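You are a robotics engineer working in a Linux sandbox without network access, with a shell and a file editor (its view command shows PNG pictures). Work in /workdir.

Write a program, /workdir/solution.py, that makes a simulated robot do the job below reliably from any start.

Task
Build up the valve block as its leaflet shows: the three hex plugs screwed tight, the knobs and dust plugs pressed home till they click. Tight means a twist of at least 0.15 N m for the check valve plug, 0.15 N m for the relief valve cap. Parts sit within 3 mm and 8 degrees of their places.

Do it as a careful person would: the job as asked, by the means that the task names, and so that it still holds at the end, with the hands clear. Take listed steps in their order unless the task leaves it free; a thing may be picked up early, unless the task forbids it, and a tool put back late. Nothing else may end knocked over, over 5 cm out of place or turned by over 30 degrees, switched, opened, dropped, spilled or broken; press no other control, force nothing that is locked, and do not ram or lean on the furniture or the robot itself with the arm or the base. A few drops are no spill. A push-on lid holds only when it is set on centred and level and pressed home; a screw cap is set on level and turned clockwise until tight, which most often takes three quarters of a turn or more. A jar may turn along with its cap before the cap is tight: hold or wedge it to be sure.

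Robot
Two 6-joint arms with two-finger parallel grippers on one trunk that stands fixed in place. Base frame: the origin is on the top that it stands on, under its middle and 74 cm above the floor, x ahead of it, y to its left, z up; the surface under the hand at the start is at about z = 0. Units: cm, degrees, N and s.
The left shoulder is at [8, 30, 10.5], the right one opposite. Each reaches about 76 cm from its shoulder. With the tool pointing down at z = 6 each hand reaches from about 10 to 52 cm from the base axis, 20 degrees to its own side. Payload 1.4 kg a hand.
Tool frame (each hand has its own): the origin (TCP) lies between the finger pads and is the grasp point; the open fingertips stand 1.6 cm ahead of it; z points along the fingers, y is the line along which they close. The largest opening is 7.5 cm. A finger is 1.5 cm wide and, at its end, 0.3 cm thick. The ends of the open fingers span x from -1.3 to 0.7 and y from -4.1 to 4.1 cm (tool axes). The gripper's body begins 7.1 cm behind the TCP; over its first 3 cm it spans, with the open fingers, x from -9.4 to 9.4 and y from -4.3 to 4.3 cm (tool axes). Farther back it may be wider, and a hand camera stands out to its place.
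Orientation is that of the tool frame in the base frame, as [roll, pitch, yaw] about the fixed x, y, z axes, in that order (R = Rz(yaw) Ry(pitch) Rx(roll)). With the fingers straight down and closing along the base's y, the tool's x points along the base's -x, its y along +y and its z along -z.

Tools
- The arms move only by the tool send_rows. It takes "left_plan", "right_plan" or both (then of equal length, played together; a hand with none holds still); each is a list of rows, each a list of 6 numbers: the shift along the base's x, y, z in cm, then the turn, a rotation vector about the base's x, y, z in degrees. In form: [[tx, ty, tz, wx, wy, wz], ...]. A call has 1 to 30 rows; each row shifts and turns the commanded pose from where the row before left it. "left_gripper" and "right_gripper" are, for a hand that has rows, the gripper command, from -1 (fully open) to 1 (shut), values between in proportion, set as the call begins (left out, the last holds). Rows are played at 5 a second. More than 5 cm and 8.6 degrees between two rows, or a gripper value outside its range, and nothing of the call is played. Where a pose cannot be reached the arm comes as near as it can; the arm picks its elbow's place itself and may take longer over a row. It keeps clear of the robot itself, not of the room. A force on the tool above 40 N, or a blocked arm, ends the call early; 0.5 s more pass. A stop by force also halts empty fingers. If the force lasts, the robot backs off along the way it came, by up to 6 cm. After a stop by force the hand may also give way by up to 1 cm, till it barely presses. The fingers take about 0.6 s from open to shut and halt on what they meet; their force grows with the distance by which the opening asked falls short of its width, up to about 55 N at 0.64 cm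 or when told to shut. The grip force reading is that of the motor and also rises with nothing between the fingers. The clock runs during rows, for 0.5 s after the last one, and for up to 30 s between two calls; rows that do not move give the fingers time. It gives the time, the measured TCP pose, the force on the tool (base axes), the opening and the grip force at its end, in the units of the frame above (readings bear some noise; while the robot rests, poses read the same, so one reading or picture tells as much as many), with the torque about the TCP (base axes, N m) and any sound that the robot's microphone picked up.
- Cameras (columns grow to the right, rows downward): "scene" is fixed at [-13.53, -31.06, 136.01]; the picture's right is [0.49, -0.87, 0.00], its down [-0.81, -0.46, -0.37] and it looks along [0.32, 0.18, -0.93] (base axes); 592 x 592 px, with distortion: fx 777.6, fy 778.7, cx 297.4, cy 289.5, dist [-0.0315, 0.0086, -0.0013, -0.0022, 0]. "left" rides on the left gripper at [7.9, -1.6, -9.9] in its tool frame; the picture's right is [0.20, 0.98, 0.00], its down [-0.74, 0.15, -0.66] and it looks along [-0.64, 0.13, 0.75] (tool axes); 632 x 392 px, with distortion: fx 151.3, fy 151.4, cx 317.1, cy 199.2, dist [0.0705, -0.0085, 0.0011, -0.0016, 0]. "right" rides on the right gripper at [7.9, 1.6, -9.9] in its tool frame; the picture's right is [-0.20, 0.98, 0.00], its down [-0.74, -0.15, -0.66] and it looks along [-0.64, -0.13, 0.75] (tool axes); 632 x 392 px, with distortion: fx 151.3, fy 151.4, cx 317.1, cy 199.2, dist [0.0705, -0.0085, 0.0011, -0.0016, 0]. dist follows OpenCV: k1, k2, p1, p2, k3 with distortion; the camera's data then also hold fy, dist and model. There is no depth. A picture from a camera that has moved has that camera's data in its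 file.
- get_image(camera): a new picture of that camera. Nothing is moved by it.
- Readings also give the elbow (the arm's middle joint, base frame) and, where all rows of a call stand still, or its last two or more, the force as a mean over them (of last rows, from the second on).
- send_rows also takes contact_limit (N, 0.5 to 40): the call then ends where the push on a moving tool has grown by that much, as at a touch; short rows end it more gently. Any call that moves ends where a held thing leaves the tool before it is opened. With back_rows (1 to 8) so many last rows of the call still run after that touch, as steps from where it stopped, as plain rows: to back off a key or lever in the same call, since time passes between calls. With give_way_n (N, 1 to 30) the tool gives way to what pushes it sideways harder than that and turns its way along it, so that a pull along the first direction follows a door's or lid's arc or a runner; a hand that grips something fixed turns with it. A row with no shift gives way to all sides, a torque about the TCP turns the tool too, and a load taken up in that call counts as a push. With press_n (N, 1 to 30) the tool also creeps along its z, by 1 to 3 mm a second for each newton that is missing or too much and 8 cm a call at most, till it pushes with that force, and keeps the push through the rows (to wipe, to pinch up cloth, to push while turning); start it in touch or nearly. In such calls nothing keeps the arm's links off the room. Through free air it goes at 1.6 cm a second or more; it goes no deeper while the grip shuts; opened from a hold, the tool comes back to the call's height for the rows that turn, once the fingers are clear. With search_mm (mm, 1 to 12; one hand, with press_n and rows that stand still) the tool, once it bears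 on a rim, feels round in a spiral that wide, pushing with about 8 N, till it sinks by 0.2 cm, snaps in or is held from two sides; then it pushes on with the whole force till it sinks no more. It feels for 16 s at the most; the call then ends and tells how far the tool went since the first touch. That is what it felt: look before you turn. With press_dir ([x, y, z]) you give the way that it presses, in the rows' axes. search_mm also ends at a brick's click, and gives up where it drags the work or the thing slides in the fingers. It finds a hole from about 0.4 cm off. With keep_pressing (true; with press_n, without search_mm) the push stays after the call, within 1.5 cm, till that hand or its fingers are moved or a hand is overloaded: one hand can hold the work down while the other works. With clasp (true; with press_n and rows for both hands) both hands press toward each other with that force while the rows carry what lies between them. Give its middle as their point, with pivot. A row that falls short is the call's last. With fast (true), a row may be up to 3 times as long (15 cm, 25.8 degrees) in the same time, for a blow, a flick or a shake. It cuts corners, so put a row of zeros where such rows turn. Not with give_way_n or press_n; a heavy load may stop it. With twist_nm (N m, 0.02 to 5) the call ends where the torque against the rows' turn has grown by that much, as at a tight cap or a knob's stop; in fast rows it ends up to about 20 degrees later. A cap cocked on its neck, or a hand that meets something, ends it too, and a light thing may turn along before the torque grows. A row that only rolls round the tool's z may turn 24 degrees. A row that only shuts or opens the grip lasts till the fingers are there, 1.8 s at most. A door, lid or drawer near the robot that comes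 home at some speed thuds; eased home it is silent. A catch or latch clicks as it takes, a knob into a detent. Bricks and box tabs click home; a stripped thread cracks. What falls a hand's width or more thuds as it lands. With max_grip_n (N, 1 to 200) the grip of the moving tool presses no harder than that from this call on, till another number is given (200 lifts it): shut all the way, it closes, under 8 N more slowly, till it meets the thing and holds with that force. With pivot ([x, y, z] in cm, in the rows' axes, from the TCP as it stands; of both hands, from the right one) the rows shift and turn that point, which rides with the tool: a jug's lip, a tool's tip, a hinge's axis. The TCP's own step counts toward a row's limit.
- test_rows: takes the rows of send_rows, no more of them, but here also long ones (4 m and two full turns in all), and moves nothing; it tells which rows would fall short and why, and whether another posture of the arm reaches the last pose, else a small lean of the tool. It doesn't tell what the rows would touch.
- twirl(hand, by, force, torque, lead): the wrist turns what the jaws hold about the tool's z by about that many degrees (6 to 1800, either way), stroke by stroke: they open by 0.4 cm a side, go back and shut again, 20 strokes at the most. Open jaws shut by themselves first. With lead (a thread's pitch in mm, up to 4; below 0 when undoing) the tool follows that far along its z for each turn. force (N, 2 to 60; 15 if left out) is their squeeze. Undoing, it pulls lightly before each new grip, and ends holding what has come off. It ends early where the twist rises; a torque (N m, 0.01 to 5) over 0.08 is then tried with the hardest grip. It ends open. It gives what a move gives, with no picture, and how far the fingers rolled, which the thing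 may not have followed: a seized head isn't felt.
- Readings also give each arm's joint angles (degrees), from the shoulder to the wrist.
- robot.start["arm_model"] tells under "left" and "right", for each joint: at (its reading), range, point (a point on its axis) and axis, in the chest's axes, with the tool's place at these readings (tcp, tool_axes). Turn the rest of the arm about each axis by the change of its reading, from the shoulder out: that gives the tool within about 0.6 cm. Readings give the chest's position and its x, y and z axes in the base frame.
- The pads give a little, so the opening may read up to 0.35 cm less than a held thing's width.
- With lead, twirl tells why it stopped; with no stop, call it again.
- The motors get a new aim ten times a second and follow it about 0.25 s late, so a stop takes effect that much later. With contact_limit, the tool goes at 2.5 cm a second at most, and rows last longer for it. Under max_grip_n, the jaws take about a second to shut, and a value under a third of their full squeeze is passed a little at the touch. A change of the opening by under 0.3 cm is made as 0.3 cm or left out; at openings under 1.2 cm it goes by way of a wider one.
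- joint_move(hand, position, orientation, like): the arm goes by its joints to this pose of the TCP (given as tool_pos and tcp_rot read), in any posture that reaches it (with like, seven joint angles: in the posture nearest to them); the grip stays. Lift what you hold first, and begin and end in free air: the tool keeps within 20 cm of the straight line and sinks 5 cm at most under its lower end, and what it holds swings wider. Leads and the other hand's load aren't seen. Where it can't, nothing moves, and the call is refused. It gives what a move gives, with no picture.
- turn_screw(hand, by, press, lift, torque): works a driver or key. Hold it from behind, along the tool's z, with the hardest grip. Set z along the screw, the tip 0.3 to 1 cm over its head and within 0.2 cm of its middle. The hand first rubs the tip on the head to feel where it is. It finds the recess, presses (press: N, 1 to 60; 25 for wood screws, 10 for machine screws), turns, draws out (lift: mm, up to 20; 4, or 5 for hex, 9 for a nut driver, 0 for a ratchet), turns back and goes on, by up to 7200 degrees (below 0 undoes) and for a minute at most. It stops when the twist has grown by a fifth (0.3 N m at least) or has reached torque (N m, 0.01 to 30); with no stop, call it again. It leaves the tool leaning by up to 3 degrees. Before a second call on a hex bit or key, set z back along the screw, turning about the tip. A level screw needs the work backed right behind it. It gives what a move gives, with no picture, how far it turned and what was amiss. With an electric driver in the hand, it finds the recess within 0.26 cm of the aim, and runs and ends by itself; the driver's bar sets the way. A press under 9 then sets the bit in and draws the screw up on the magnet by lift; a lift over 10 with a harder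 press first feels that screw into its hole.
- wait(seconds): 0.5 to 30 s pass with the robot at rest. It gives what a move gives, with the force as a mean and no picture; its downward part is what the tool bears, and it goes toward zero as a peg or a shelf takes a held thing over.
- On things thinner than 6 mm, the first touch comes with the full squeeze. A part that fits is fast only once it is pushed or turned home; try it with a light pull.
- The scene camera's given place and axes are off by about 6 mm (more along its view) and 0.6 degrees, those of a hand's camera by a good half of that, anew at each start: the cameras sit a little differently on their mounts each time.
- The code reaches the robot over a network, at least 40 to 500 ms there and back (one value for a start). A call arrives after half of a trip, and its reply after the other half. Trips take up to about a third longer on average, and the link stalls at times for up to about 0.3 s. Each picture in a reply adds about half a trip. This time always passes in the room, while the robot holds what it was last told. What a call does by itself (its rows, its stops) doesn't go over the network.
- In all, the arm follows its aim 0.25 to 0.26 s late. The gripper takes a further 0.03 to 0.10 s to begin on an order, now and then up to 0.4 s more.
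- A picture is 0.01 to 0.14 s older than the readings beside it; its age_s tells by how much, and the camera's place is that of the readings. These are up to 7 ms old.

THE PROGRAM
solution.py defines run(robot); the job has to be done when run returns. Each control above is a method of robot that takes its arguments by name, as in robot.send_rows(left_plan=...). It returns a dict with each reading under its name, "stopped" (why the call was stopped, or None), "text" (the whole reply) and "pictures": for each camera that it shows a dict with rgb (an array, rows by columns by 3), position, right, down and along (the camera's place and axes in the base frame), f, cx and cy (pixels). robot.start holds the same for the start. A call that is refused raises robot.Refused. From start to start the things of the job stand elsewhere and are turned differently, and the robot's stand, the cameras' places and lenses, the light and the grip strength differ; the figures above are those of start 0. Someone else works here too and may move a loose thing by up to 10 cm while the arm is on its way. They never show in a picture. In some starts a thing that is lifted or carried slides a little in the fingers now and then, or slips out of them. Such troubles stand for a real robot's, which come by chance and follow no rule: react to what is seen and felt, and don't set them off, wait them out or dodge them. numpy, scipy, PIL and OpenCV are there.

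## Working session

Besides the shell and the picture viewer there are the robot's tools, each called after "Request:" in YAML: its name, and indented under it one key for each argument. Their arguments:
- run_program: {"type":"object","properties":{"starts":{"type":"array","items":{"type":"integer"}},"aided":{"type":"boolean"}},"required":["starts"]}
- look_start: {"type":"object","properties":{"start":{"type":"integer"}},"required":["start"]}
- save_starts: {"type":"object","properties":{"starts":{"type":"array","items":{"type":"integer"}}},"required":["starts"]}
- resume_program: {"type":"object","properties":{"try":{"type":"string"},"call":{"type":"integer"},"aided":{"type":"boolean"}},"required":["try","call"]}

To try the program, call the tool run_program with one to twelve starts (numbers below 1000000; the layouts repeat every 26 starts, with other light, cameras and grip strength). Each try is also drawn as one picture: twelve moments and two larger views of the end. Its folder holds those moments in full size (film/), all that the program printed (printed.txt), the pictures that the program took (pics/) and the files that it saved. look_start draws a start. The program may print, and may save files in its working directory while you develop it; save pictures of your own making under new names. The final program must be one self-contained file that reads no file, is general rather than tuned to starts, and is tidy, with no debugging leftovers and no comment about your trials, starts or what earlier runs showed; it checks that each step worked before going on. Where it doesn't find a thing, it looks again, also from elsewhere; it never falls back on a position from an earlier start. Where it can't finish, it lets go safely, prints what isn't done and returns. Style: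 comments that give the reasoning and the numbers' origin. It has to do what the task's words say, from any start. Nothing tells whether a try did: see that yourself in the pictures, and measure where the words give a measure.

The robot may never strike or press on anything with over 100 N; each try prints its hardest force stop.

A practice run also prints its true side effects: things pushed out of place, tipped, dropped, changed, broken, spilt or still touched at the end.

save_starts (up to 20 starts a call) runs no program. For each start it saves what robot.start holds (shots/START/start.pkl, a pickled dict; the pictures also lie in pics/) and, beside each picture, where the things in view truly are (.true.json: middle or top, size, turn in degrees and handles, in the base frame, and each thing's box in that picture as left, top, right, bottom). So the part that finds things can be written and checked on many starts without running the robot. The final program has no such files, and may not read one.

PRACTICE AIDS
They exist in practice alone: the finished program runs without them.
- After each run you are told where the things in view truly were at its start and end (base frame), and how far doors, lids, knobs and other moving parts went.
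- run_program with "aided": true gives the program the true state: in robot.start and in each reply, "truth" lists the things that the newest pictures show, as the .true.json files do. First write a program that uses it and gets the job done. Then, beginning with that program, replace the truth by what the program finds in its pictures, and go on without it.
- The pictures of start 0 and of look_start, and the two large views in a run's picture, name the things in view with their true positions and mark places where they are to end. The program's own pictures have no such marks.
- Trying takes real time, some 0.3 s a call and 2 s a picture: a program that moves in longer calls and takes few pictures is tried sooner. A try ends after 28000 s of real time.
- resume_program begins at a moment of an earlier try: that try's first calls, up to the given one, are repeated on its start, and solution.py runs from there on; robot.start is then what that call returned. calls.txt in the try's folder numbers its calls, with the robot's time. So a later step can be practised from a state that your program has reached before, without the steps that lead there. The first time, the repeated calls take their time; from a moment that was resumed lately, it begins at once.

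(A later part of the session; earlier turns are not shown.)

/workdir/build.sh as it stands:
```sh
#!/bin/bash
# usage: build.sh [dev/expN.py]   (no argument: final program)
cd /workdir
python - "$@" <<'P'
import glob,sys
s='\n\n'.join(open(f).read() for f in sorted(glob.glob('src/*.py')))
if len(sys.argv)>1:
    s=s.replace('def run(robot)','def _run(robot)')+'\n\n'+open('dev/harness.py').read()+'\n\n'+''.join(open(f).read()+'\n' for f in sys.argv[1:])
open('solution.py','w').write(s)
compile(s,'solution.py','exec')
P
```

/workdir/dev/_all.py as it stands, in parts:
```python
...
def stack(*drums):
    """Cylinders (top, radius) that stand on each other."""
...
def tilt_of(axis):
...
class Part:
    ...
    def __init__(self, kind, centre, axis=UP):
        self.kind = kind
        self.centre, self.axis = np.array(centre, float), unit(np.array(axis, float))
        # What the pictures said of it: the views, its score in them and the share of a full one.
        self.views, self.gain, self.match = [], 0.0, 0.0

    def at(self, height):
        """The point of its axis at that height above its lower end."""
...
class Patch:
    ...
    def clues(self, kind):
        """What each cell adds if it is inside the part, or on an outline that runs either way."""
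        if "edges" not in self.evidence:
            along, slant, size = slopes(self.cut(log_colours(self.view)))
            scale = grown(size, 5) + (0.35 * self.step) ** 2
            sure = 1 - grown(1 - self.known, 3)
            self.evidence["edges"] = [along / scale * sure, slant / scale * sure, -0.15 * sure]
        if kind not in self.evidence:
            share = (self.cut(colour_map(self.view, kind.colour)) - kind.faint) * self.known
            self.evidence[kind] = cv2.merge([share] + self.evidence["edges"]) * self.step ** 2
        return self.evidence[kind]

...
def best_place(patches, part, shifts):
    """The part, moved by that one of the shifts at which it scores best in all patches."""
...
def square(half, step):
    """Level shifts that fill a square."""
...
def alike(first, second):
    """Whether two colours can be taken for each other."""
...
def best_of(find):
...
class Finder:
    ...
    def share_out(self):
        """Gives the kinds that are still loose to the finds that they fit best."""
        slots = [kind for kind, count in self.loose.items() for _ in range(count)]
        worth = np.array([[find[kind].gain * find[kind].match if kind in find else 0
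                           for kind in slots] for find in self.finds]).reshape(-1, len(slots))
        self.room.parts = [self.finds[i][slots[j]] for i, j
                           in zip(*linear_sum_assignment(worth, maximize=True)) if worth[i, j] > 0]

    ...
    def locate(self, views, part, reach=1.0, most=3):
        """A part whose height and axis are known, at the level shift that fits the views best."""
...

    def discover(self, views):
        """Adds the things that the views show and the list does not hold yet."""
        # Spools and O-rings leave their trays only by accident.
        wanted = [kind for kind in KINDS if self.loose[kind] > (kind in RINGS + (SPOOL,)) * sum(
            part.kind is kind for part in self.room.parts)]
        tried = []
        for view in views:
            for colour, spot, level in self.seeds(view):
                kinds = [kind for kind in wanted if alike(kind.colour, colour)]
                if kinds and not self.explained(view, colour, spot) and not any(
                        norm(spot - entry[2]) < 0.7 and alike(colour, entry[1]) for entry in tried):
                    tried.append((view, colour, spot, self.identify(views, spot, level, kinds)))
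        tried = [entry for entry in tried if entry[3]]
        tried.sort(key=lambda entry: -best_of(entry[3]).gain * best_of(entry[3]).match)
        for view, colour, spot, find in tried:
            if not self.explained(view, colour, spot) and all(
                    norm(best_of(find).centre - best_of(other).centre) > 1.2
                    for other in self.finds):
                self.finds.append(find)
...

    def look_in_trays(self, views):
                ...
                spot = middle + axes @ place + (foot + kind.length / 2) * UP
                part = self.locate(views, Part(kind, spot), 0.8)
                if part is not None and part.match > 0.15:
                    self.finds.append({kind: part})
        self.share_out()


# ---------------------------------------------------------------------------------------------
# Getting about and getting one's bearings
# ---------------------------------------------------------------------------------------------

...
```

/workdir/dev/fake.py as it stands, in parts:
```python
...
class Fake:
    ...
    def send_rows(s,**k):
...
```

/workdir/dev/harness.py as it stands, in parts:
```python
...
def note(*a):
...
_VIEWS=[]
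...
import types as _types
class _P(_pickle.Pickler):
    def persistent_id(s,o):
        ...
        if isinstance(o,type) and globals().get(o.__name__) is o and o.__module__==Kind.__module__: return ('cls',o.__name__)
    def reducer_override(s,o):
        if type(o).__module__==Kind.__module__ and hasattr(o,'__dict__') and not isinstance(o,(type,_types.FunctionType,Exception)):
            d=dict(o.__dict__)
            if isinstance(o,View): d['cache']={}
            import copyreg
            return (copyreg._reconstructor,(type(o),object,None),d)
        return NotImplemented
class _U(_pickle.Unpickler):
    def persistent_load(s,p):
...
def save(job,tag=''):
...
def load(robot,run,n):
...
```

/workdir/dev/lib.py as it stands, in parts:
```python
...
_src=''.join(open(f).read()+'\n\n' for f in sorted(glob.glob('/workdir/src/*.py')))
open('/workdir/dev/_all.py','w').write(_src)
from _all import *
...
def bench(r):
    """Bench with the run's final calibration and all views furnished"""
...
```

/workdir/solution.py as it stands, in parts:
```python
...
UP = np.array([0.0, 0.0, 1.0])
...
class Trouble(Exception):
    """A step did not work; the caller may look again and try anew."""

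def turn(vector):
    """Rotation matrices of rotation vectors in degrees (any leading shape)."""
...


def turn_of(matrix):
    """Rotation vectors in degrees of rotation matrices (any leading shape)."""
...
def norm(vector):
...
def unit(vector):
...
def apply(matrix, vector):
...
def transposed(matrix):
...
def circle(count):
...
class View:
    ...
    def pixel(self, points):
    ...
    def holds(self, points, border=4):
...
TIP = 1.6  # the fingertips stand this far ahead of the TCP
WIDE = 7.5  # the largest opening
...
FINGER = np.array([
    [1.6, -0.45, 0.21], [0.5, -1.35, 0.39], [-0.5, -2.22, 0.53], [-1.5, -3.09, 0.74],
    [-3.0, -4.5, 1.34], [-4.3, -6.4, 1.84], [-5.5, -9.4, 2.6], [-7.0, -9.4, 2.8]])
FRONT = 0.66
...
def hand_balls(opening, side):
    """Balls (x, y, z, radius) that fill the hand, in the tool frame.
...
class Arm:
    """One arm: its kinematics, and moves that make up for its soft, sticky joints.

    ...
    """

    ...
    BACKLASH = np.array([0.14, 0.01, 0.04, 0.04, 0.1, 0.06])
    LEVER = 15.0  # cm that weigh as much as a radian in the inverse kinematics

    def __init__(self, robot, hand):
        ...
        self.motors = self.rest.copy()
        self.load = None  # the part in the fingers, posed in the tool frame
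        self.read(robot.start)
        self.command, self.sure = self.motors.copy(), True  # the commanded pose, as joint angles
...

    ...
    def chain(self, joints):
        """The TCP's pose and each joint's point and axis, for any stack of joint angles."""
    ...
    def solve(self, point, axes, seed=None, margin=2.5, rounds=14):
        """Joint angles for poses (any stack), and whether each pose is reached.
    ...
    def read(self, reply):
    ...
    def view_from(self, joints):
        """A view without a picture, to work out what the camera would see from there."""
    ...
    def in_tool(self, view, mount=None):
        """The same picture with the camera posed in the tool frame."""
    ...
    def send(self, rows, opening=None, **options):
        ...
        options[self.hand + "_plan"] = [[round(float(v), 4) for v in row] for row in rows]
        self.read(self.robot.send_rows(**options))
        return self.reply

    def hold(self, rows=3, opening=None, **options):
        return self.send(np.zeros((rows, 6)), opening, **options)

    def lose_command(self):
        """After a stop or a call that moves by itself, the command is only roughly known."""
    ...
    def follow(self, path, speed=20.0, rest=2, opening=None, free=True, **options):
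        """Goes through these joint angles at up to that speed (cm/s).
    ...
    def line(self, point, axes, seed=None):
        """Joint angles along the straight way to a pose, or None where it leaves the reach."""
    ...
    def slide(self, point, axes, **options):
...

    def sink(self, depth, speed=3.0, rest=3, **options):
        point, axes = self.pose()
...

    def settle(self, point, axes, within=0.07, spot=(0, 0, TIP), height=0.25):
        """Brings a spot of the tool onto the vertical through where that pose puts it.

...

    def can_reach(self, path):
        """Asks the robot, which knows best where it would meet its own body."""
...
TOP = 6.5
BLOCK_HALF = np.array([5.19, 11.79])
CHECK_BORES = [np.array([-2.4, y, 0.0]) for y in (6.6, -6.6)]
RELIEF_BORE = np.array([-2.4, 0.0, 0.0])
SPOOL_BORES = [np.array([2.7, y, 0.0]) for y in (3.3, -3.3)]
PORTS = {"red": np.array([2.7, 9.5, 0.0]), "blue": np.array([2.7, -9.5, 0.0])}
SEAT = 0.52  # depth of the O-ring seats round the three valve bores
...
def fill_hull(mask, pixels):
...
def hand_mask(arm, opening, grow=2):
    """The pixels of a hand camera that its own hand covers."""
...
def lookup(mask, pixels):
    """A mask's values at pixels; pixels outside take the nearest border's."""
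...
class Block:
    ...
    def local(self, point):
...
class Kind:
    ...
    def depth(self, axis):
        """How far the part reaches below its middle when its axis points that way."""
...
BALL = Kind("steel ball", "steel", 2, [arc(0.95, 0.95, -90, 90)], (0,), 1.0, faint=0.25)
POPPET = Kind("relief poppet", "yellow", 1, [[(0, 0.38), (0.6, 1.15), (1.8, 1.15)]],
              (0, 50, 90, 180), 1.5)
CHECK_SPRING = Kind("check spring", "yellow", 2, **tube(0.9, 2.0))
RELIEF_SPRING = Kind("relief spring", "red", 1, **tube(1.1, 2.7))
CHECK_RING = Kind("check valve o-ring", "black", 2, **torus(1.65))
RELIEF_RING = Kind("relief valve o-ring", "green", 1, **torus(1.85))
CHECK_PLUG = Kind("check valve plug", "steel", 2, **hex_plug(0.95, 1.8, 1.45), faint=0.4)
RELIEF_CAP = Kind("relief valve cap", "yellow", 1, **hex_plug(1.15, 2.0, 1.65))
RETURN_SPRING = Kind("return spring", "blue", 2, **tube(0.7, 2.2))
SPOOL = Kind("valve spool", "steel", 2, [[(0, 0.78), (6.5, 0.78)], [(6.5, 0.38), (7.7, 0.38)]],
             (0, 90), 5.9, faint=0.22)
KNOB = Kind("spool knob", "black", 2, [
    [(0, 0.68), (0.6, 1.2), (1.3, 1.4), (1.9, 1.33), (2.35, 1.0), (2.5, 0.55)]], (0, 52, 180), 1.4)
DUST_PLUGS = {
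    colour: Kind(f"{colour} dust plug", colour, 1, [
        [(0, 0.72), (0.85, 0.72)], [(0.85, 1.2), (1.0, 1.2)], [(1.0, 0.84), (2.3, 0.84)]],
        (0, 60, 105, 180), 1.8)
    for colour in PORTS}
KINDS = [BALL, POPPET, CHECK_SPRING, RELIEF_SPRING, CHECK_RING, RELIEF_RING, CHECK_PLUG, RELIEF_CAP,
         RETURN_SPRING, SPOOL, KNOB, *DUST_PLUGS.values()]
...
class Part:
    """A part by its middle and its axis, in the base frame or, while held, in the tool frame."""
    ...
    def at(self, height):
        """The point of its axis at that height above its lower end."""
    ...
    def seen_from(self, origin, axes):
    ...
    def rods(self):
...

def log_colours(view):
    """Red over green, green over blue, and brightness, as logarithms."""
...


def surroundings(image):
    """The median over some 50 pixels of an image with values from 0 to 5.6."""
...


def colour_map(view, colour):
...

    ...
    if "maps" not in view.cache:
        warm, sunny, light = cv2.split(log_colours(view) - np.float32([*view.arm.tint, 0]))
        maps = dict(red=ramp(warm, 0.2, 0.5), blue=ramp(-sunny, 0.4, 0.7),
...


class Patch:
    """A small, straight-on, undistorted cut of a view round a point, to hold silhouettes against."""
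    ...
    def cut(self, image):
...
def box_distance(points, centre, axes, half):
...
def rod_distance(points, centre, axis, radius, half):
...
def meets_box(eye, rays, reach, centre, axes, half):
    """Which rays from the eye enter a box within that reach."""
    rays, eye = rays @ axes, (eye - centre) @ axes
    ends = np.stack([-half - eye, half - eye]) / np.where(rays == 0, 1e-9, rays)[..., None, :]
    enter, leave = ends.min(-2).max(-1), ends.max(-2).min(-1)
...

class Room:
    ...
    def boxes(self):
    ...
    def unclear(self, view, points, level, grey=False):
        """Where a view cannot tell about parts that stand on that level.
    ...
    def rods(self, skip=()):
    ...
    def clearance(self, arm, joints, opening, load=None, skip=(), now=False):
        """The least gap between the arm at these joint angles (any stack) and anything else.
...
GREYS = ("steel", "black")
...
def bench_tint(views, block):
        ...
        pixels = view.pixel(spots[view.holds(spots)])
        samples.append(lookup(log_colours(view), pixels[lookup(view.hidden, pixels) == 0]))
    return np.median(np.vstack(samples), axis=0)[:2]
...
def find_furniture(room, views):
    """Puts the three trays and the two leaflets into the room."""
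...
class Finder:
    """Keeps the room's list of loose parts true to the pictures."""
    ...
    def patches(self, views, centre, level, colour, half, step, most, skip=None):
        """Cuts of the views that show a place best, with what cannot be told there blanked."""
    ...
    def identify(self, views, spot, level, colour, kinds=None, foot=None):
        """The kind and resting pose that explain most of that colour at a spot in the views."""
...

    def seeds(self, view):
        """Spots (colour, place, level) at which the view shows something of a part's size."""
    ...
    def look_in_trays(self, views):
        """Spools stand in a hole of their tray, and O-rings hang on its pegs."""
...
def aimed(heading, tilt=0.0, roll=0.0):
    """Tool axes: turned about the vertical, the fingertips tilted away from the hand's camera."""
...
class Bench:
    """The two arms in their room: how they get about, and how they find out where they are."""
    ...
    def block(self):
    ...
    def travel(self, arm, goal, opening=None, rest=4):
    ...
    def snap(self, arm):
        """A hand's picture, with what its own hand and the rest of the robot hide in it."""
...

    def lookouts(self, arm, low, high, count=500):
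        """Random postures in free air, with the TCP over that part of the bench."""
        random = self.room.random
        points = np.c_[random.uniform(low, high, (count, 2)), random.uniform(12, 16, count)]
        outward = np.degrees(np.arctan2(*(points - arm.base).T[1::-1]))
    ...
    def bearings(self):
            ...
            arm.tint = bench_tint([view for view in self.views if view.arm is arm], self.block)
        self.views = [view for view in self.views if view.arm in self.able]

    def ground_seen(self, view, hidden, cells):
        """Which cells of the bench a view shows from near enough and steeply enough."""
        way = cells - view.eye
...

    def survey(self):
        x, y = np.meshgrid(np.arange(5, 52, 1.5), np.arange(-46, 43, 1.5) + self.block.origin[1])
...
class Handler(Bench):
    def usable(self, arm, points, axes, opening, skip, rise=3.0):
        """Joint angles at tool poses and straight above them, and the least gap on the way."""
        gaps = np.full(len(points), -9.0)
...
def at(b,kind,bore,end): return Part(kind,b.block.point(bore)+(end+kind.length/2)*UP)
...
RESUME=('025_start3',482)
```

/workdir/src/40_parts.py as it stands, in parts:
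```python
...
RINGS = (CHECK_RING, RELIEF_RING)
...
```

View /workdir/v/a.png

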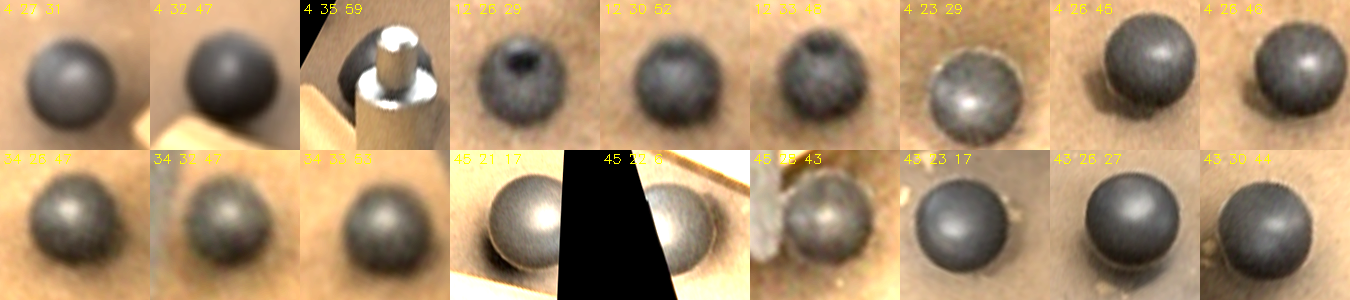

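```bash
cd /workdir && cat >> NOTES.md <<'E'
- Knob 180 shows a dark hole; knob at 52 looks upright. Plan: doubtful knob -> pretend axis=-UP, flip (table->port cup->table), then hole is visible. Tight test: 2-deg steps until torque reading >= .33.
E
python - <<'E'
def edit(path,*pairs):
    s=open(path).read()
    for a,b in pairs:
        assert s.count(a)==1,(path,a,s.count(a))
        s=s.replace(a,b)
    open(path,'w').write(s)
open('/workdir/dev/ed.py','w').write('''def edit(path,*pairs):
    path=path if path.startswith('/') else __import__('glob').glob('/workdir/src/'+path+'*')[0]
    s=open(path).read()
    for p in pairs:
        if len(p)==2:
            a,b=p; assert s.count(a)==1,(path,a,s.count(a)); s=s.replace(a,b)
        else:
            a,z,b=p; assert s.count(a)==1,(path,a,s.count(a)); i=s.index(a); j=s.index(z,i+1) if z else len(s); s=s[:i]+b+s[j:]
    open(path,'w').write(s)
''')
import sys; sys.path.insert(0,'/workdir/dev')
from ed import edit
edit('10',('''def turn(vector):''','''class Dropped(Trouble):
    """A held part has left the fingers."""


def turn(vector):'''))
edit('20',('''        self.read(self.robot.send_rows(**options))
        return self.reply
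''','''        self.read(self.robot.send_rows(**options))
        if self.load is not None and ("left the tool" in (self.reply["stopped"] or "")
                                      or self.width < 0.4 * self.held_width):
            self.lose_command()
            raise Dropped(f"the {self.load.kind.name} has left the fingers")
        return self.reply
'''),('''        self.load = None  # the part in the fingers, posed in the tool frame
''','''        self.load, self.held_width = None, 0.0  # the part in the fingers, posed in the tool frame
'''),('''    def sink(self, depth''','''    def settle''','''    def rise(self, height):
        """Goes straight up by that much, or as far as the reach allows."""
        point, axes = self.pose()
        for share in (1, 0.7, 0.4):
            path = self.line(point + share * height * UP, axes)
            if path is not None:
                return self.follow(path, speed=6.0, rest=2, free=False)
        return False

    def push(self, joints, force):
        """Presses straight down from that posture, by bending each joint for its own share."""
        point, _, points, spindles = self.chain(joints)
        torques = np.cross(spindles, point - points) @ (-force * UP) / 100
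        return self.follow([joints + np.degrees(torques / self.STIFFNESS)], speed=3.0, free=False)

'''),('''    LEVER = 15.0''','''    STIFFNESS = np.array([80.0, 80, 80, 10, 10, 10])  # N m a radian, from torque and trail
    LEVER = 15.0'''))
edit('40',('''def log_colours(view):''','''def surroundings''','''def log_colours(rgb):
    """Red over green, green over blue, and brightness, as logarithms."""
    red, green, blue = cv2.split(np.log(cv2.GaussianBlur(np.float32(rgb), (0, 0), 0.6) + 6))
    return cv2.merge([red - green, green - blue, green])


'''),('log_colours(view) - np','log_colours(view.rgb) - np'),('self.cut(log_colours(self.view))','log_colours(self.cut(self.view.rgb))'))
edit('50',('''    ends = np.stack([-half - eye, half - eye]) /''','''    ends = np.stack([-half - eye, half - eye], -2) /'''))
edit('55',('lookup(log_colours(view), pixels','lookup(log_colours(view.rgb), pixels'),
('''    def seeds(self, view):''','''    def shows(self, view, part):
        """Whether nothing keeps a view from showing a part that lies there."""
        return bool(self.patches([view], part.centre, self.room.level(part.centre),
                                 part.kind.colour, 0.0, skip=part))

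    def forget(self, part):
        self.finds = [find for find in self.finds if part not in find.values()]
        self.share_out()

    def recheck(self, part, view):
        """What a fresh view makes of a known part: the part anew, or None where it is gone."""
        old = next(find for find in self.finds if part in find.values())
        level = self.room.level(part.centre)
        if part.perched:
            find = {part.kind: self.locate([view], part)}
            find[part.kind].perched = True
        else:
            kinds = [kind for kind in self.wanted() if alike(kind.colour, part.kind.colour)]
            kinds = list(dict.fromkeys([part.kind] + kinds))
            find = self.identify([view], part.centre, level, kinds, part)
            if find and norm((best_of(find).centre - part.centre)[:2]) < 0.8 and part.views:
                find = self.identify([view] + part.views, part.centre, level, kinds, part)
        self.finds.remove(old)
        if find and best_of(find).match > 0.12:
            self.finds.append(find)
        self.share_out()
        for fresh in find.values():
            if fresh in self.room.parts:
                fresh.centre = self.locate([view], fresh, 0.6).centre
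                return fresh
        return None

    def in_hand(self, arm, view):
        """The held part as the hand's own camera shows it; the pads leave it little freedom."""
        held, kind = arm.load, arm.load.kind
        patch = Patch(arm.in_tool(view), held.centre, np.hypot(kind.length / 2, kind.radius), 0.08)
        patch.known *= 1 - patch.cut(np.float32(hand_mask(arm, arm.width, 1)))
        level = np.linalg.inv(arm.pose()[1])
        shifts = square(0.6, 0.03)
        if kind not in RINGS:  # between the pads it cannot be off to the side
            shifts = np.outer(np.arange(-0.7, 0.71, 0.02), level @ unit(np.cross(
                arm.pose()[1][:, 1], UP)))
        else:
            shifts = shifts @ level.T
        return best_place([patch], held, shifts)

    def seeds(self, view):'''),
('''    def discover(self, views):
        """Adds the things that the views show and the list does not hold yet."""
        # Spools and O-rings leave their trays only by accident.
''','''        tried = []''','''    def wanted(self):
        """The kinds that may lie about. Spools and O-rings leave their trays only by accident."""
        return [kind for kind in KINDS if self.loose[kind] > sum(
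            part.kind is kind and part.perched for part in self.room.parts)]

    def discover(self, views):
        """Adds the things that the views show and the list does not hold yet."""
        wanted = self.wanted()
'''),
('''                part = self.locate(views, Part(kind, spot), 0.8)
''',None,'''                part = self.locate(views, Part(kind, spot), 0.8)
                if kind is SPOOL and (part is None or part.match < 0.15):
                    part = Part(kind, spot)  # it is hard to see, and too tall to risk missing it
                    part.gain = part.match = 0.15
                if part is not None and part.match >= 0.15:
                    part.perched = True
                    self.finds.append({kind: part})
        self.share_out()
'''),
('''        self.finds.remove(old)''','''        self.finds = [other for other in self.finds if other is not old]'''),
('''                           for kind in slots] for find in self.finds]).reshape(-1, len(slots))''','''                           for kind in slots] for find in self.finds])
        worth = worth.reshape(len(self.finds), len(slots))'''))
edit('40',('''        self.views, self.gain, self.match = [], 0.0, 0.0
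''','''        self.views, self.gain, self.match = [], 0.0, 0.0
        self.perched = False  # in a hole or on a peg, which fixes its height and its axis
'''))
edit('60',('''    def survey(self):''',None,'''    def survey(self, middle=None, radius=np.inf, views=()):
        """Yields new views till they and the given ones show that part of the bench."""
        x, y = np.meshgrid(np.arange(2, 52, 1.5), np.arange(-47, 43, 1.5) + self.block.origin[1])
        cells = np.c_[x.ravel(), y.ravel(), np.ones(x.size)]
        cells = cells[(np.abs(self.block.local(cells)[:, :2]) > BLOCK_HALF + 0.8).any(1)]
        if middle is None:
            cells = cells[cells[:, 0] > 4]
        else:
            cells = cells[norm((cells - middle)[:, :2]) < radius]
        for arm in self.arms:
            cells = cells[norm(cells - arm.base) > 6]
        if not len(cells):
            return
        unseen = np.ones(len(cells), bool)
        hidden = {arm: hand_mask(arm, WIDE, 8) for arm in self.able}
        for view in views:
            unseen &= ~self.ground_seen(view, hidden[view.arm], cells)
        nearest = np.array([norm(cells - arm.base) for arm in self.able]).argmin(0)
        for arm in sorted(self.able, key=lambda arm: -norm(arm.joints - arm.home)):
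            own = nearest == self.able.index(arm)
            if (own & unseen).sum() < 3:
                continue
            postures = self.lookouts(arm, cells[own, :2].min(0) - 10, cells[own, :2].max(0) + 10,
                                     800)
            sees = np.array([self.ground_seen(arm.view_from(joints), hidden[arm], cells)
                             for joints in postures]).reshape(-1, len(cells))
            while (gain := (sees & unseen & own).sum(1)).max(initial=0) >= 3:
                best = (gain / (norm(postures - arm.joints) + 300)).argmax()
                self.travel(arm, postures[best], WIDE)
                view = self.snap(arm)
                unseen &= ~(self.ground_seen(view, hidden[arm], cells) | sees[best])
                yield view

    def look_at(self, part, unlike=()):
        """A near view of a part from a free posture, if possible from another side than these."""
        level, grey = self.room.level(part.centre), part.kind.colour in GREYS
        probes = part.centre + np.vstack([np.zeros(3), part.kind.radius * circle(6)])
        options = []
        for arm in self.able:
            hidden = hand_mask(arm, WIDE, 6)
            for joints in self.lookouts(arm, part.centre[:2] - 14, part.centre[:2] + 14, 300,
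                                        (level + 5, 14)):
                view = arm.view_from(joints)
                view.hidden, view.bulk = hidden, ((), ())
                way = view.eye - part.centre
                if view.holds(probes, 25).all():
                    clear = 1 - self.room.unclear(view, probes, level, grey).mean()
                    fresh = min([0.8] + [norm(unit(way) - unit(other.eye - part.centre))
                                         for other in unlike])
                    options.append((clear ** 3 * (0.3 + fresh) / max(norm(way), 15), arm, joints))
        if not options:
            raise Trouble(f"there is no view of the {part.kind.name}")
        _, arm, joints = max(options, key=lambda option: option[0])
        self.travel(arm, joints, WIDE)
        return self.snap(arm)
'''),('''    def lookouts(self, arm, low, high, count=500):''','''    def lookouts(self, arm, low, high, count=500, heights=(12, 16)):'''),
('random.uniform(12, 16, count)','random.uniform(*heights, count)'),
('''        self.views = [view for view in self.views if view.arm in self.able]
''','''        self.views = [view for view in self.views if view.arm in self.able]
        for view in self.views:
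            view.cache.clear()
'''))
E
cat > src/70_handle.py <<'E'
# ---------------------------------------------------------------------------------------------
# Taking parts, standing them up and handing them on
# ---------------------------------------------------------------------------------------------

BITE = 0.45  # the fingertips end this far past the point at which they pinch
TILTS = np.array([0, 12, -12, 24, -24, 34, -34, 43])  # beyond these the hand meets the bench
HEADINGS = np.arange(0, 360, 10)

Grip = namedtuple("Grip", "arm point axes joints opening direct")


def tips_beyond(axes, way):
    """How far the fingertips' corners reach that way, from the point at which they pinch."""
    corners = np.array([[x, 0, BITE + 0.15] for x in (FRONT, FINGER[0, 1])])
    return (corners @ transposed(axes) @ way).max(-1)


def grip_poses(part, askew):
    """Tool poses that take a part, as [style, heading]; in a style it sits alike in the hand.

    An O-ring would fold if squeezed across, so it is taken by its cord, with the hand rolled
    to bring one finger under its outside. A lying part is taken across its axis, unless it is
    only to be drawn out of a corner, askew.
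    """
    kind = part.kind
    if kind in RINGS:
        rolls = (25, -25) if part.perched else (0,)
        axes = np.array([aimed(HEADINGS, tilt, roll) for tilt in (0, 14, -14, 26) for roll in rolls])
        side = np.resize([-1, 1], len(axes))[:, None, None]
        cord = part.centre + (kind.radius - 0.37) * side * unit(axes[..., 1] * [1, 1, 0])
        return cord - (TIP - 0.1) * axes[..., 2], axes
    headings = HEADINGS
    if abs(part.axis[2]) < 0.99 and not askew:
        headings = np.degrees(np.arctan2(part.axis[1], part.axis[0])) + np.array([0, 180])
    axes = aimed(headings, TILTS[:, None])
    heights = np.full(axes.shape[:2], kind.length / 2 if askew else kind.waist)
    if kind.hem and not askew:
        heights = np.where(axes[..., 2] @ part.axis < 0.1, np.minimum(
            kind.hem + tips_beyond(axes, -part.axis), kind.length + 0.1), kind.length / 2)
    pinch = part.at(heights)
    pinch[..., 2] = np.maximum(pinch[..., 2], part.foot + 0.15 + tips_beyond(axes, -UP))
    return pinch - (TIP - BITE) * axes[..., 2], axes


def awkward(arm, joints):
    """A cost that prefers postures with the wrist near the middle of its range."""
    return np.abs(joints[..., 5]) / 100 + np.abs(joints[..., 4] - 90) / 60


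class Handler(Bench):
    """Finds a part and ends up holding it upright in a hand that can bring it to its seat."""

    def __init__(self, robot):
        super().__init__(robot)
        self.finder = Finder(self.room)

    # -- planning

    def usable(self, arm, points, axes, opening, skip=(), rise=2.5, margin=3.0):
        """Joint angles at tool poses and straight above them, and the least gap on the way."""
        gaps, joints = np.full(len(points), -9.0), np.zeros((len(points), 2, 6))
        good = (axes[:, 2, 2] < -0.5) & (norm((points - arm.base)[:, :2]) < 62)
        if good.any():
            low, reached = arm.solve(points[good], axes[good], margin=margin)
            joints[good, 0] = low
            good[good] = reached
        if good.any():
            high, reached = arm.solve(points[good] + rise * UP, axes[good], joints[good, 0], margin)
            joints[good, 1] = high
            good[good] = reached
        if good.any():
            way = np.concatenate([joints[good], joints[good].mean(1, keepdims=True)], 1)
            gaps[good] = self.room.clearance(arm, way, opening, skip=skip).min(1)
        return joints, gaps

    def first_reachable(self, arm, joints, order):
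        """The first of these that the robot can take; near its own foot it has to be asked."""
        for i in order[:12]:
            if norm((arm.pose(joints[i, 0])[0] - arm.base)[:2]) > 19 or arm.can_reach(joints[i, ::-1]):
                return i
        return None

    def put_poses(self, arm, held, seat, margin=3.0):
        """Tool axes and postures that hold a part over its seat, spun about it, best first."""
        tool = np.array([0.0, 1.0, 0.0])
        tool = unit(tool - (tool @ held.axis) * held.axis)
        axes = turn(np.outer(HEADINGS, UP)) @ np.array([np.cross(tool, held.axis), tool, held.axis])
        points = seat.point(seat.aim) - axes @ held.at(0)
        # The gaps are judged with the fingertips just clear of the block.
        tips = hand_balls(held.kind.width, arm.side)[:6]
        lowest = (points[:, None] + tips[:, :3] @ transposed(axes))[..., 2].min() - 0.15
        lift = max(TOP + 0.1 - lowest, 0)
        joints, gaps = self.usable(arm, points + lift * UP, axes, held.kind.width + 0.6, (),
                                   max(seat.rim, 0) + 2.0 - seat.aim - lift, margin)
        cost = awkward(arm, joints[:, 0]) + norm(joints[:, 1] - arm.joints) / 400
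        cost -= np.minimum(gaps, 0.5)
        order = [i for i in cost.argsort() if gaps[i] > 0]
        return axes[order], joints[order]

    def plan_grip(self, part, seat, like=None):
        """The best way to take a part: straight to its seat, or else on to a free place."""
        upright = part.axis[2] > 0.99
        for room, askew in ((1.3, False), (0.7, False), (0.7, True)):
            if askew and (upright or part.kind in RINGS):
                break
            width = part.kind.width if upright else 2 * part.kind.radius
            if askew:
                width = 2 * np.hypot(part.kind.radius, part.kind.length / 3)
            opening = 0.5 + room if part.kind in RINGS else width + room
            grip = self.best_grip(part, seat, opening, askew, like)
            if grip is not None:
                return grip
        raise Trouble(f"there is no way to take the {part.kind.name}")

    def best_grip(self, part, seat, opening, askew, like):
        upright, options = part.axis[2] > 0.99, []
        ways = [part.axis] + [-part.axis] * (part.kind.reversible and not upright)
        for arm, axis in product(self.able, ways):
            posed = copy.copy(part)
            posed.axis = axis
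            points, axes = grip_poses(posed, askew)
            styles = np.repeat(np.arange(len(points)), points.shape[1])
            points, axes = points.reshape(-1, 3), axes.reshape(-1, 3, 3)
            keep = np.ones(len(points), bool)
            if like is not None:  # the hand is there already
                keep = (norm(turn_of(axes @ like.axes.T)) < 11) & (arm is like.arm)
            points, axes, styles = points[keep], axes[keep], styles[keep]
            joints, gaps = self.usable(arm, points, axes, opening, [part])
            eyes = points + 2.5 * UP + axes @ arm.nominal_eye
            blind = meets_box(eyes, unit(part.centre - eyes), norm(part.centre - eyes),
                              self.block.origin * [1, 1, 0], self.block.axes,
                              np.r_[BLOCK_HALF, TOP] + 0.6) & (part.foot < TOP - 1)
            left = tilt_of(aimed(0, np.arange(-36, 46, 3)) @ (axis @ axes)[..., None, :, None]
                           .swapaxes(-1, -1))[..., 0] if False else tilt_of(
                apply(aimed(0, np.arange(-36, 46, 3)), (axis @ axes)[:, None])).min(1)
            cost = (tilt_of(-axes[..., 2]) / 15 + awkward(arm, joints[:, 0]) + 1.5 * blind
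                    - 2 * np.minimum(gaps, 0.6) + norm(part.centre - arm.base) / 30
                    + (0 if upright else left / 4))
            options += [(cost[i], arm, posed, styles[i], points[i], axes[i], joints[i])
                        for i in np.flatnonzero(gaps > (0.03 if part.kind in RINGS else 0.1))]
        options.sort(key=lambda option: option[0])
        fits = {}
        for direct in (True, False) if upright else (False,):
            asked = 0
            for _, arm, posed, style, point, axes, joints in options:
                if direct and (arm, style) not in fits:
                    puts = self.put_poses(arm, posed.seen_from(point, axes), seat, 4.5)[1]
                    fits[arm, style] = len(puts) > 1
                if (not direct or fits[arm, style]) and asked < 25:
                    asked += 1
                    if self.first_reachable(arm, joints[None], [0]) is not None:
                        part.axis = posed.axis
                        return Grip(arm, point, axes, joints, opening, direct)
        return None

    def free_places(self, giver, seat):
        """Places on the bench with room all round, best for the hand nearest to the seat."""
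        x, y = np.meshgrid(np.arange(11, 45, 2.0), np.arange(-42, 43, 2.0) + self.block.origin[1])
        places = np.c_[x.ravel(), y.ravel(), np.zeros(x.size)]
        room = np.min([box_distance(places + UP, *box) - 2 * (box[2][2] > 5)
                       for box in self.room.boxes()]
                      + [rod_distance(places + UP, *rod) for rod in self.room.rods()], axis=0)
        taker = min(self.able, key=lambda arm: norm(arm.base - seat.point(0)))
        cost = -np.minimum(room, 6) + norm(places - giver.pose()[0]) / 20
        for arm in (giver, taker):
            cost += np.maximum(np.abs(norm(places - arm.base) - 29) - 6, 0) * 0.6
        return places[[i for i in cost.argsort() if room[i] > 2.5]]

    # -- doing

    def take(self, grip, part):
        """From above the part: down, shut, and up again with it."""
        arm, kind = grip.arm, part.kind
        ring = kind in RINGS
        arm.slide(grip.point + (1.2 if ring else 0.8) * UP, grip.axes, speed=6.0, rest=3,
                  opening=grip.opening)
        stop = grip.point + 0.5 * ring * UP  # the last bit presses on the O-ring's peg
        arm.slide(stop, grip.axes, speed=4.0, rest=3)
        arm.settle(stop, grip.axes, 0.08, height=0.13)
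        if ring:
            arm.slide(grip.point, grip.axes, speed=2.0, rest=3, free=False)
        held = part.seen_from(*arm.pose())
        arm.hold(7, 0.0, max_grip_n=kind.squeeze)
        # The pads give by about 0.1 cm; a hexagon may be held by its corners.
        least, most = (0.25, 0.85) if ring else (kind.width - 0.4, 1.1 * kind.width + 0.1)
        if part.axis[2] < 0.99:
            least, most = 0.6 * kind.width, grip.opening - 0.2
        if not least < arm.width < most:
            found = arm.width
            self.release(arm, grip.opening)
            self.finder.forget(part)
            raise Trouble(f"the fingers shut to {found} cm, which is no {kind.name}")
        if not ring:  # the pads have pushed it to the middle, and square to them
            held.centre[1], held.axis = 0, unit(held.axis * [1, 0, 1])
        arm.load, arm.held_width = held, arm.width
        self.finder.forget(part)
        arm.follow(grip.joints[1:], speed=5.0, rest=3, free=False)
        arm.load = self.finder.in_hand(arm, self.snap(arm))

    def release(self, arm, opening=None, rise=2.5):
        arm.load = None
        arm.hold(4, opening or arm.width + 0.7, max_grip_n=200)
        arm.rise(rise)

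    def set_down(self, arm, seat):
        """Puts the held part on a free place, as upright as the hand can tilt it.

        From 15 degrees a part rights itself. A knob that is still far from that would roll
        back, so it is rested in one of the block's ports, which holds it as it is.
        """
        held, kind = arm.load, arm.load.kind
        axes = aimed(HEADINGS[::2], np.arange(-46, 50, 5)[:, None], 0).reshape(-1, 3, 3)
        if kind in RINGS:
            side = unit(np.cross(held.axis, [1, 0, 0]))
            axes = turn(np.outer(HEADINGS, UP)) @ np.array([np.cross(side, held.axis), side, held.axis])
        tilts = tilt_of(axes @ held.axis)
        axes, tilts = (values[tilts < tilts.min() + 22] for values in (axes, tilts))
        cupped = kind is KNOB and tilts.min() > 22
        if cupped:  # a ball of 1.4 cm in a hole of 1.03 cm
            places = self.block.point(list(PORTS.values())) + 0.97 * UP
            points = places[:, None] - axes @ held.at(kind.waist)
        else:
            places = self.free_places(arm, seat)[:40:4]
            points = places[:, None] - axes @ held.centre + np.outer(
                kind.depth(axes @ held.axis) + 0.03, UP)
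        count = len(places)
        points, axes, tilts = points.reshape(-1, 3), np.tile(axes, (count, 1, 1)), np.tile(tilts, count)
        joints, gaps = self.usable(arm, points + 0.1 * UP, axes, arm.width + 0.7)
        cost = (np.maximum(tilts, 2) / 3 + awkward(arm, joints[:, 0])
                + np.repeat(np.arange(count), len(tilts) // max(count, 1)) / 4)
        i = self.first_reachable(arm, joints, [i for i in cost.argsort() if gaps[i] > 0])
        if i is None:
            raise Trouble(f"there is no place for the {kind.name}")
        self.travel(arm, joints[i, 1])
        arm.slide(points[i] + 0.5 * UP, axes[i], speed=5.0, rest=3)
        arm.settle(points[i] + 0.4 * UP, axes[i], 0.12)
        arm.slide(points[i] - 0.1 * UP, axes[i], speed=2.0, rest=3, free=False)
        part = held.posed(points[i], axes[i])
        part.gain = part.match = 2.0
        part.perched = cupped
        self.finder.finds.append({kind: part})
        self.release(arm, arm.width + 1.2)
        self.finder.share_out()

    def search(self, kind, near=None):
        """Looks round a place, then all over the bench, till one more part of that kind shows."""
        def known():
            return sum(part.kind is kind for part in self.room.parts)

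        before = known()
        for middle, radius in ((near, 13), (near, 26), (None, np.inf)):
            if near is not None or middle is None:
                for view in self.survey(middle, radius):
                    self.finder.discover([view])
                    if known() > before:
                        return

    def fetch(self, seat):
        """Gives the arm that holds the seat's part, upright and within reach of the seat."""
        kind = seat.kind
        for _ in range(14):
            parts = [part for part in self.room.parts if part.kind is kind]
            if not parts:
                self.search(kind)
                if not any(part.kind is kind for part in self.room.parts):
                    break
                continue
            # Of a pair, the left one goes to the left seat.
            part = max(parts, key=lambda part: part.centre[1] * seat.bore[1])
            grip = self.plan_grip(part, seat)
            self.travel(grip.arm, grip.joints[1], grip.opening)
            view = self.snap(grip.arm)
            if not self.finder.shows(view, part):
                view = self.look_at(part)
            fresh = self.finder.recheck(part, view) if self.finder.shows(view, part) else part
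            if fresh is None:
                self.finder.discover([view])
                if sum(other.kind is kind for other in self.room.parts) < len(parts):
                    self.search(kind, part.centre)
                continue
            if fresh.kind is not kind or norm(fresh.centre - part.centre) > 1.2:
                continue
            try:
                grip = self.plan_grip(fresh, seat, grip)
            except Trouble:
                continue
            self.travel(grip.arm, grip.joints[1], grip.opening, rest=1)
            self.take(grip, fresh)
            if grip.direct:
                return grip.arm
            self.set_down(grip.arm, seat)
        raise Trouble(f"no {kind.name} could be taken")
E
python - <<'E'
import sys; sys.path.insert(0,'/workdir/dev')
from ed import edit
edit('70',('''            left = tilt_of(aimed(0, np.arange(-36, 46, 3)) @''','''            cost = (tilt_of(-axes''','''            left = tilt_of(apply(aimed(0, np.arange(-36, 46, 3)), (axis @ axes)[:, None])).min(1)
'''))
edit('10',('import copy\n','import copy\nfrom collections import namedtuple\nfrom itertools import product\n'))
E
cat > src/80_job.py <<'E'
# ---------------------------------------------------------------------------------------------
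# The job
# ---------------------------------------------------------------------------------------------


class Seat:
    """Where a part goes. Heights are those of the part's lower end over the block's top.

    A part that misses its hole stops at the rim, one that is commanded to the aim and gets
    below enough is in, and rest is where it ends up. Readings of a touch are 0.2 cm too deep.
    """

    def __init__(self, block, kind, bore, rim, aim, enough, rest):
        self.block, self.kind, self.bore = block, kind, bore
        self.rim, self.aim, self.enough, self.rest = rim, aim, enough, rest

    def point(self, height):
        return self.block.point(self.bore) + height * UP

    def part(self, height=None):
        height = self.rest if height is None else height
        return Part(self.kind, self.point(height + self.kind.length / 2))


# The leaflet's steps 2 to 9: part, bores, and the heights rim, aim, enough and rest.
LEAFLET = [
    (POPPET, [RELIEF_BORE], -0.5, -1.15, -0.75, -5.9),
    (BALL, CHECK_BORES, -0.2, -0.55, -0.2, -4.95),
    (RELIEF_SPRING, [RELIEF_BORE], -SEAT, -1.7, -1.2, -4.05),
    (CHECK_SPRING, CHECK_BORES, -SEAT, -1.5, -1.1, -3.4),
    (RELIEF_RING, [RELIEF_BORE], 0.2, -0.15, 0.4, -0.5),
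    (CHECK_RING, CHECK_BORES, 0.2, -0.15, 0.4, -0.5),
    (RELIEF_CAP, [RELIEF_BORE], 0.05, -1.2, -0.65, -1.3),
    (CHECK_PLUG, CHECK_BORES, 0.05, -1.2, -0.65, -1.3),
    (RETURN_SPRING, SPOOL_BORES, 0.0, -1.1, -0.65, -5.9),
    (SPOOL, SPOOL_BORES, 0.0, -3.2, -0.65, -3.65),
    (KNOB, SPOOL_BORES, 4.05, 3.1, 3.5, 2.85),
    (DUST_PLUGS["red"], [PORTS["red"]], 0.0, -1.0, -0.6, -1.0),
    (DUST_PLUGS["blue"], [PORTS["blue"]], 0.0, -1.0, -0.6, -1.0)]

# Where to try when a part misses its hole, along the tool's x and y. Holes take a part from
# about 0.15 cm off, and the pads tell its y better than the camera tells its x.
HOPS = [(0, 0), (0.2, 0), (-0.2, 0), (0, 0.18), (0, -0.18), (0.4, 0), (-0.4, 0),
        (0.2, 0.2), (-0.2, -0.2), (0.2, -0.2), (-0.2, 0.2)]


class Job(Handler):
    def sight_block(self, arm):
        """A view with its camera's pose fitted to the block, and the view as the joints put it."""
        view = self.snap(arm)
        hidden = view.hidden.copy()
        held = [arm.load.posed(*arm.pose())] if arm.load else []
        for part in [part for part in self.room.fitted if part.at(part.kind.length)[2] > TOP] + held:
            outline = part.points(part.kind.rings + [0, 0.15]).reshape(-1, 3)
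            fill_hull(hidden, view.pixel(outline[outline[:, 2] > TOP - 3] + 0.0))
        fitted, agree, share = self.block.fit(view, hidden)
        return (fitted if agree >= 40 and share > 0.4 else view), view

    def hover(self, arm, seat):
        """Holds the part over its seat. Gives the tool's axes and the arm's error there."""
        axes, joints = self.put_poses(arm, arm.load, seat, 2.0)
        i = self.first_reachable(arm, joints, range(len(joints)))
        if i is None:
            raise Trouble(f"the {seat.kind.name} cannot be brought to its seat in this grip")
        self.travel(arm, joints[i, 1])
        arm.slide(seat.point(max(seat.rim, 0) + 1.2) - axes[i] @ arm.load.at(0), axes[i],
                  speed=5.0, rest=4)
        fitted, view = self.sight_block(arm)
        end = arm.load.posed(*arm.pose()).at(0)
        return axes[i], fitted.eye + fitted.axes @ view.axes.T @ (end - view.eye) - end

    def lower(self, arm, seat):
        """Lowers the held part into its hole, trying round about where it meets the rim."""
        axes, error = self.hover(arm, seat)
        end = arm.load.at(0)
        side = unit(axes[:, 1] * [1, 1, 0])

        def pose(height, hop):
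            return seat.point(height) - axes @ end - error + np.array(hop) @ [np.cross(side, UP), side]

        for hop in HOPS:
            arm.slide(pose(seat.rim + 0.6, hop), axes, speed=4.0, rest=2, free=False)
            arm.slide(pose(seat.rim + 0.25, hop), axes, speed=3.0, rest=3)
            arm.settle(pose(seat.rim + 0.25, hop), axes, 0.05, end, 0.2)
            arm.slide(pose(max(seat.aim, seat.rim - 1.2), hop), axes, speed=2.5, rest=3, free=False)
            if self.height(arm, error) < seat.enough:
                if seat.aim < seat.rim - 1.3:
                    arm.slide(pose(seat.aim, hop), axes, speed=3.0, rest=3, free=False)
                return error
        raise Trouble(f"the {seat.kind.name} does not go in")

    @staticmethod
    def height(arm, error):
        return arm.load.posed(*arm.pose()).at(0)[2] + error[2] - TOP

    def press_home(self, arm, seat):
        """Presses in steps till the click; push fits here take up to about 25 N."""
        joints = arm.joints
        for force in (8, 14, 20, 26, 31, 35):
            arm.push(joints, force)
            if arm.reply.get("heard"):
                break
        heard = bool(arm.reply.get("heard"))
        arm.follow([joints], speed=6.0, free=False)
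        if not heard:
            raise Trouble(f"the {seat.kind.name} did not click")

    def tighten(self, seat):
        """Screws a plug in by strokes of whole flats, with a new grip for each."""
        kind, options = seat.kind, []
        opening, angles = 2 * kind.radius + 0.6, np.arange(-180, 181, 10)
        point = seat.point(0.85 + TIP + 0.15)  # the fingertips just over the flange
        for arm in self.able:
            outward = np.degrees(np.arctan2(*(point - arm.base)[1::-1]))
            joints, gaps = self.usable(arm, np.tile(point, (len(angles), 1)), aimed(outward + angles),
                                       opening, self.room.fitted[-1:], 1.8)
            for first, flats in product(range(len(angles)), (1, 2, 3)):
                span = slice(first, first + 6 * flats + 1)
                if first + 6 * flats < len(angles) and gaps[span].min() > 0.1:
                    options.append((awkward(arm, joints[span, 0]).max() - 2 * flats
                                    + 0.5 * (norm(arm.joints - arm.home) < 20),
                                    arm, outward + angles[span][::-1], joints[span][::-1]))
        options.sort(key=lambda option: option[0])
        for _, arm, headings, joints in options[:30]:
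            if norm((point - arm.base)[:2]) > 21 or arm.can_reach([joints[0, 1], *joints[::2, 0]]):
                break
        else:
            raise Trouble(f"the {kind.name} cannot be turned")
        self.travel(arm, joints[0, 1], opening)
        fitted, view = self.sight_block(arm)
        point = point - (fitted.eye + fitted.axes @ view.axes.T @ (point - view.eye) - point)
        turned = 0
        while turned < 2000:
            arm.slide(point, aimed(headings[0]), speed=5.0, rest=3)
            arm.settle(point, aimed(headings[0]), 0.12, height=0.15)
            arm.hold(6, 0.0, max_grip_n=20)
            if not kind.width - 0.5 < arm.width < kind.width + 0.45:
                raise Trouble(f"the fingers do not hold the {kind.name}'s head")
            for heading in headings[3::3]:
                turned += 30
                free = arm.slide(point - 0.15 * UP, aimed(heading), speed=8.0, rest=2, free=False,
                                 twist_nm=0.3)
                if (not free or abs(self.twist(arm)) > 0.22) and self.is_tight(arm):
                    self.release(arm, opening)
                    return turned
            arm.hold(4, opening, max_grip_n=200)
            for heading in headings[::-6][1:-1]:
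                arm.slide(point, aimed(heading), speed=15.0, rest=0)
        raise Trouble(f"the {kind.name} does not get tight")

    @staticmethod
    def twist(arm):
        return arm.reply[arm.hand + "_torque"][2]

    def is_tight(self, arm):
        """Turns on gently. The wrist's friction is about 0.1 N m of what the torque reads."""
        point, axes = arm.pose()
        for angle in range(2, 21, 2):
            arm.slide(point, turn(-angle * UP) @ axes, speed=8.0, rest=3, free=False)
            if self.twist(arm) > 0.36:
                return True
        return False

    def fit(self, seat):
        """Builds one part in."""
        arm = self.fetch(seat)
        self.lower(arm, seat)
        if seat.kind is KNOB or seat.kind in DUST_PLUGS.values():
            self.press_home(arm, seat)
        self.release(arm, rise=4.0 if seat.kind is SPOOL else 2.5)
        self.sight_block(arm)
        self.room.fitted.append(seat.part())
        self.finder.loose[seat.kind] -= 1
        self.finder.share_out()

    def recover(self, seat, trouble):
        """Gets both hands empty and clear, and looks for a part that has fallen."""
        for arm in self.able:
            if arm.load is not None and isinstance(trouble, Dropped):
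                place = arm.load.posed(*arm.pose()).centre
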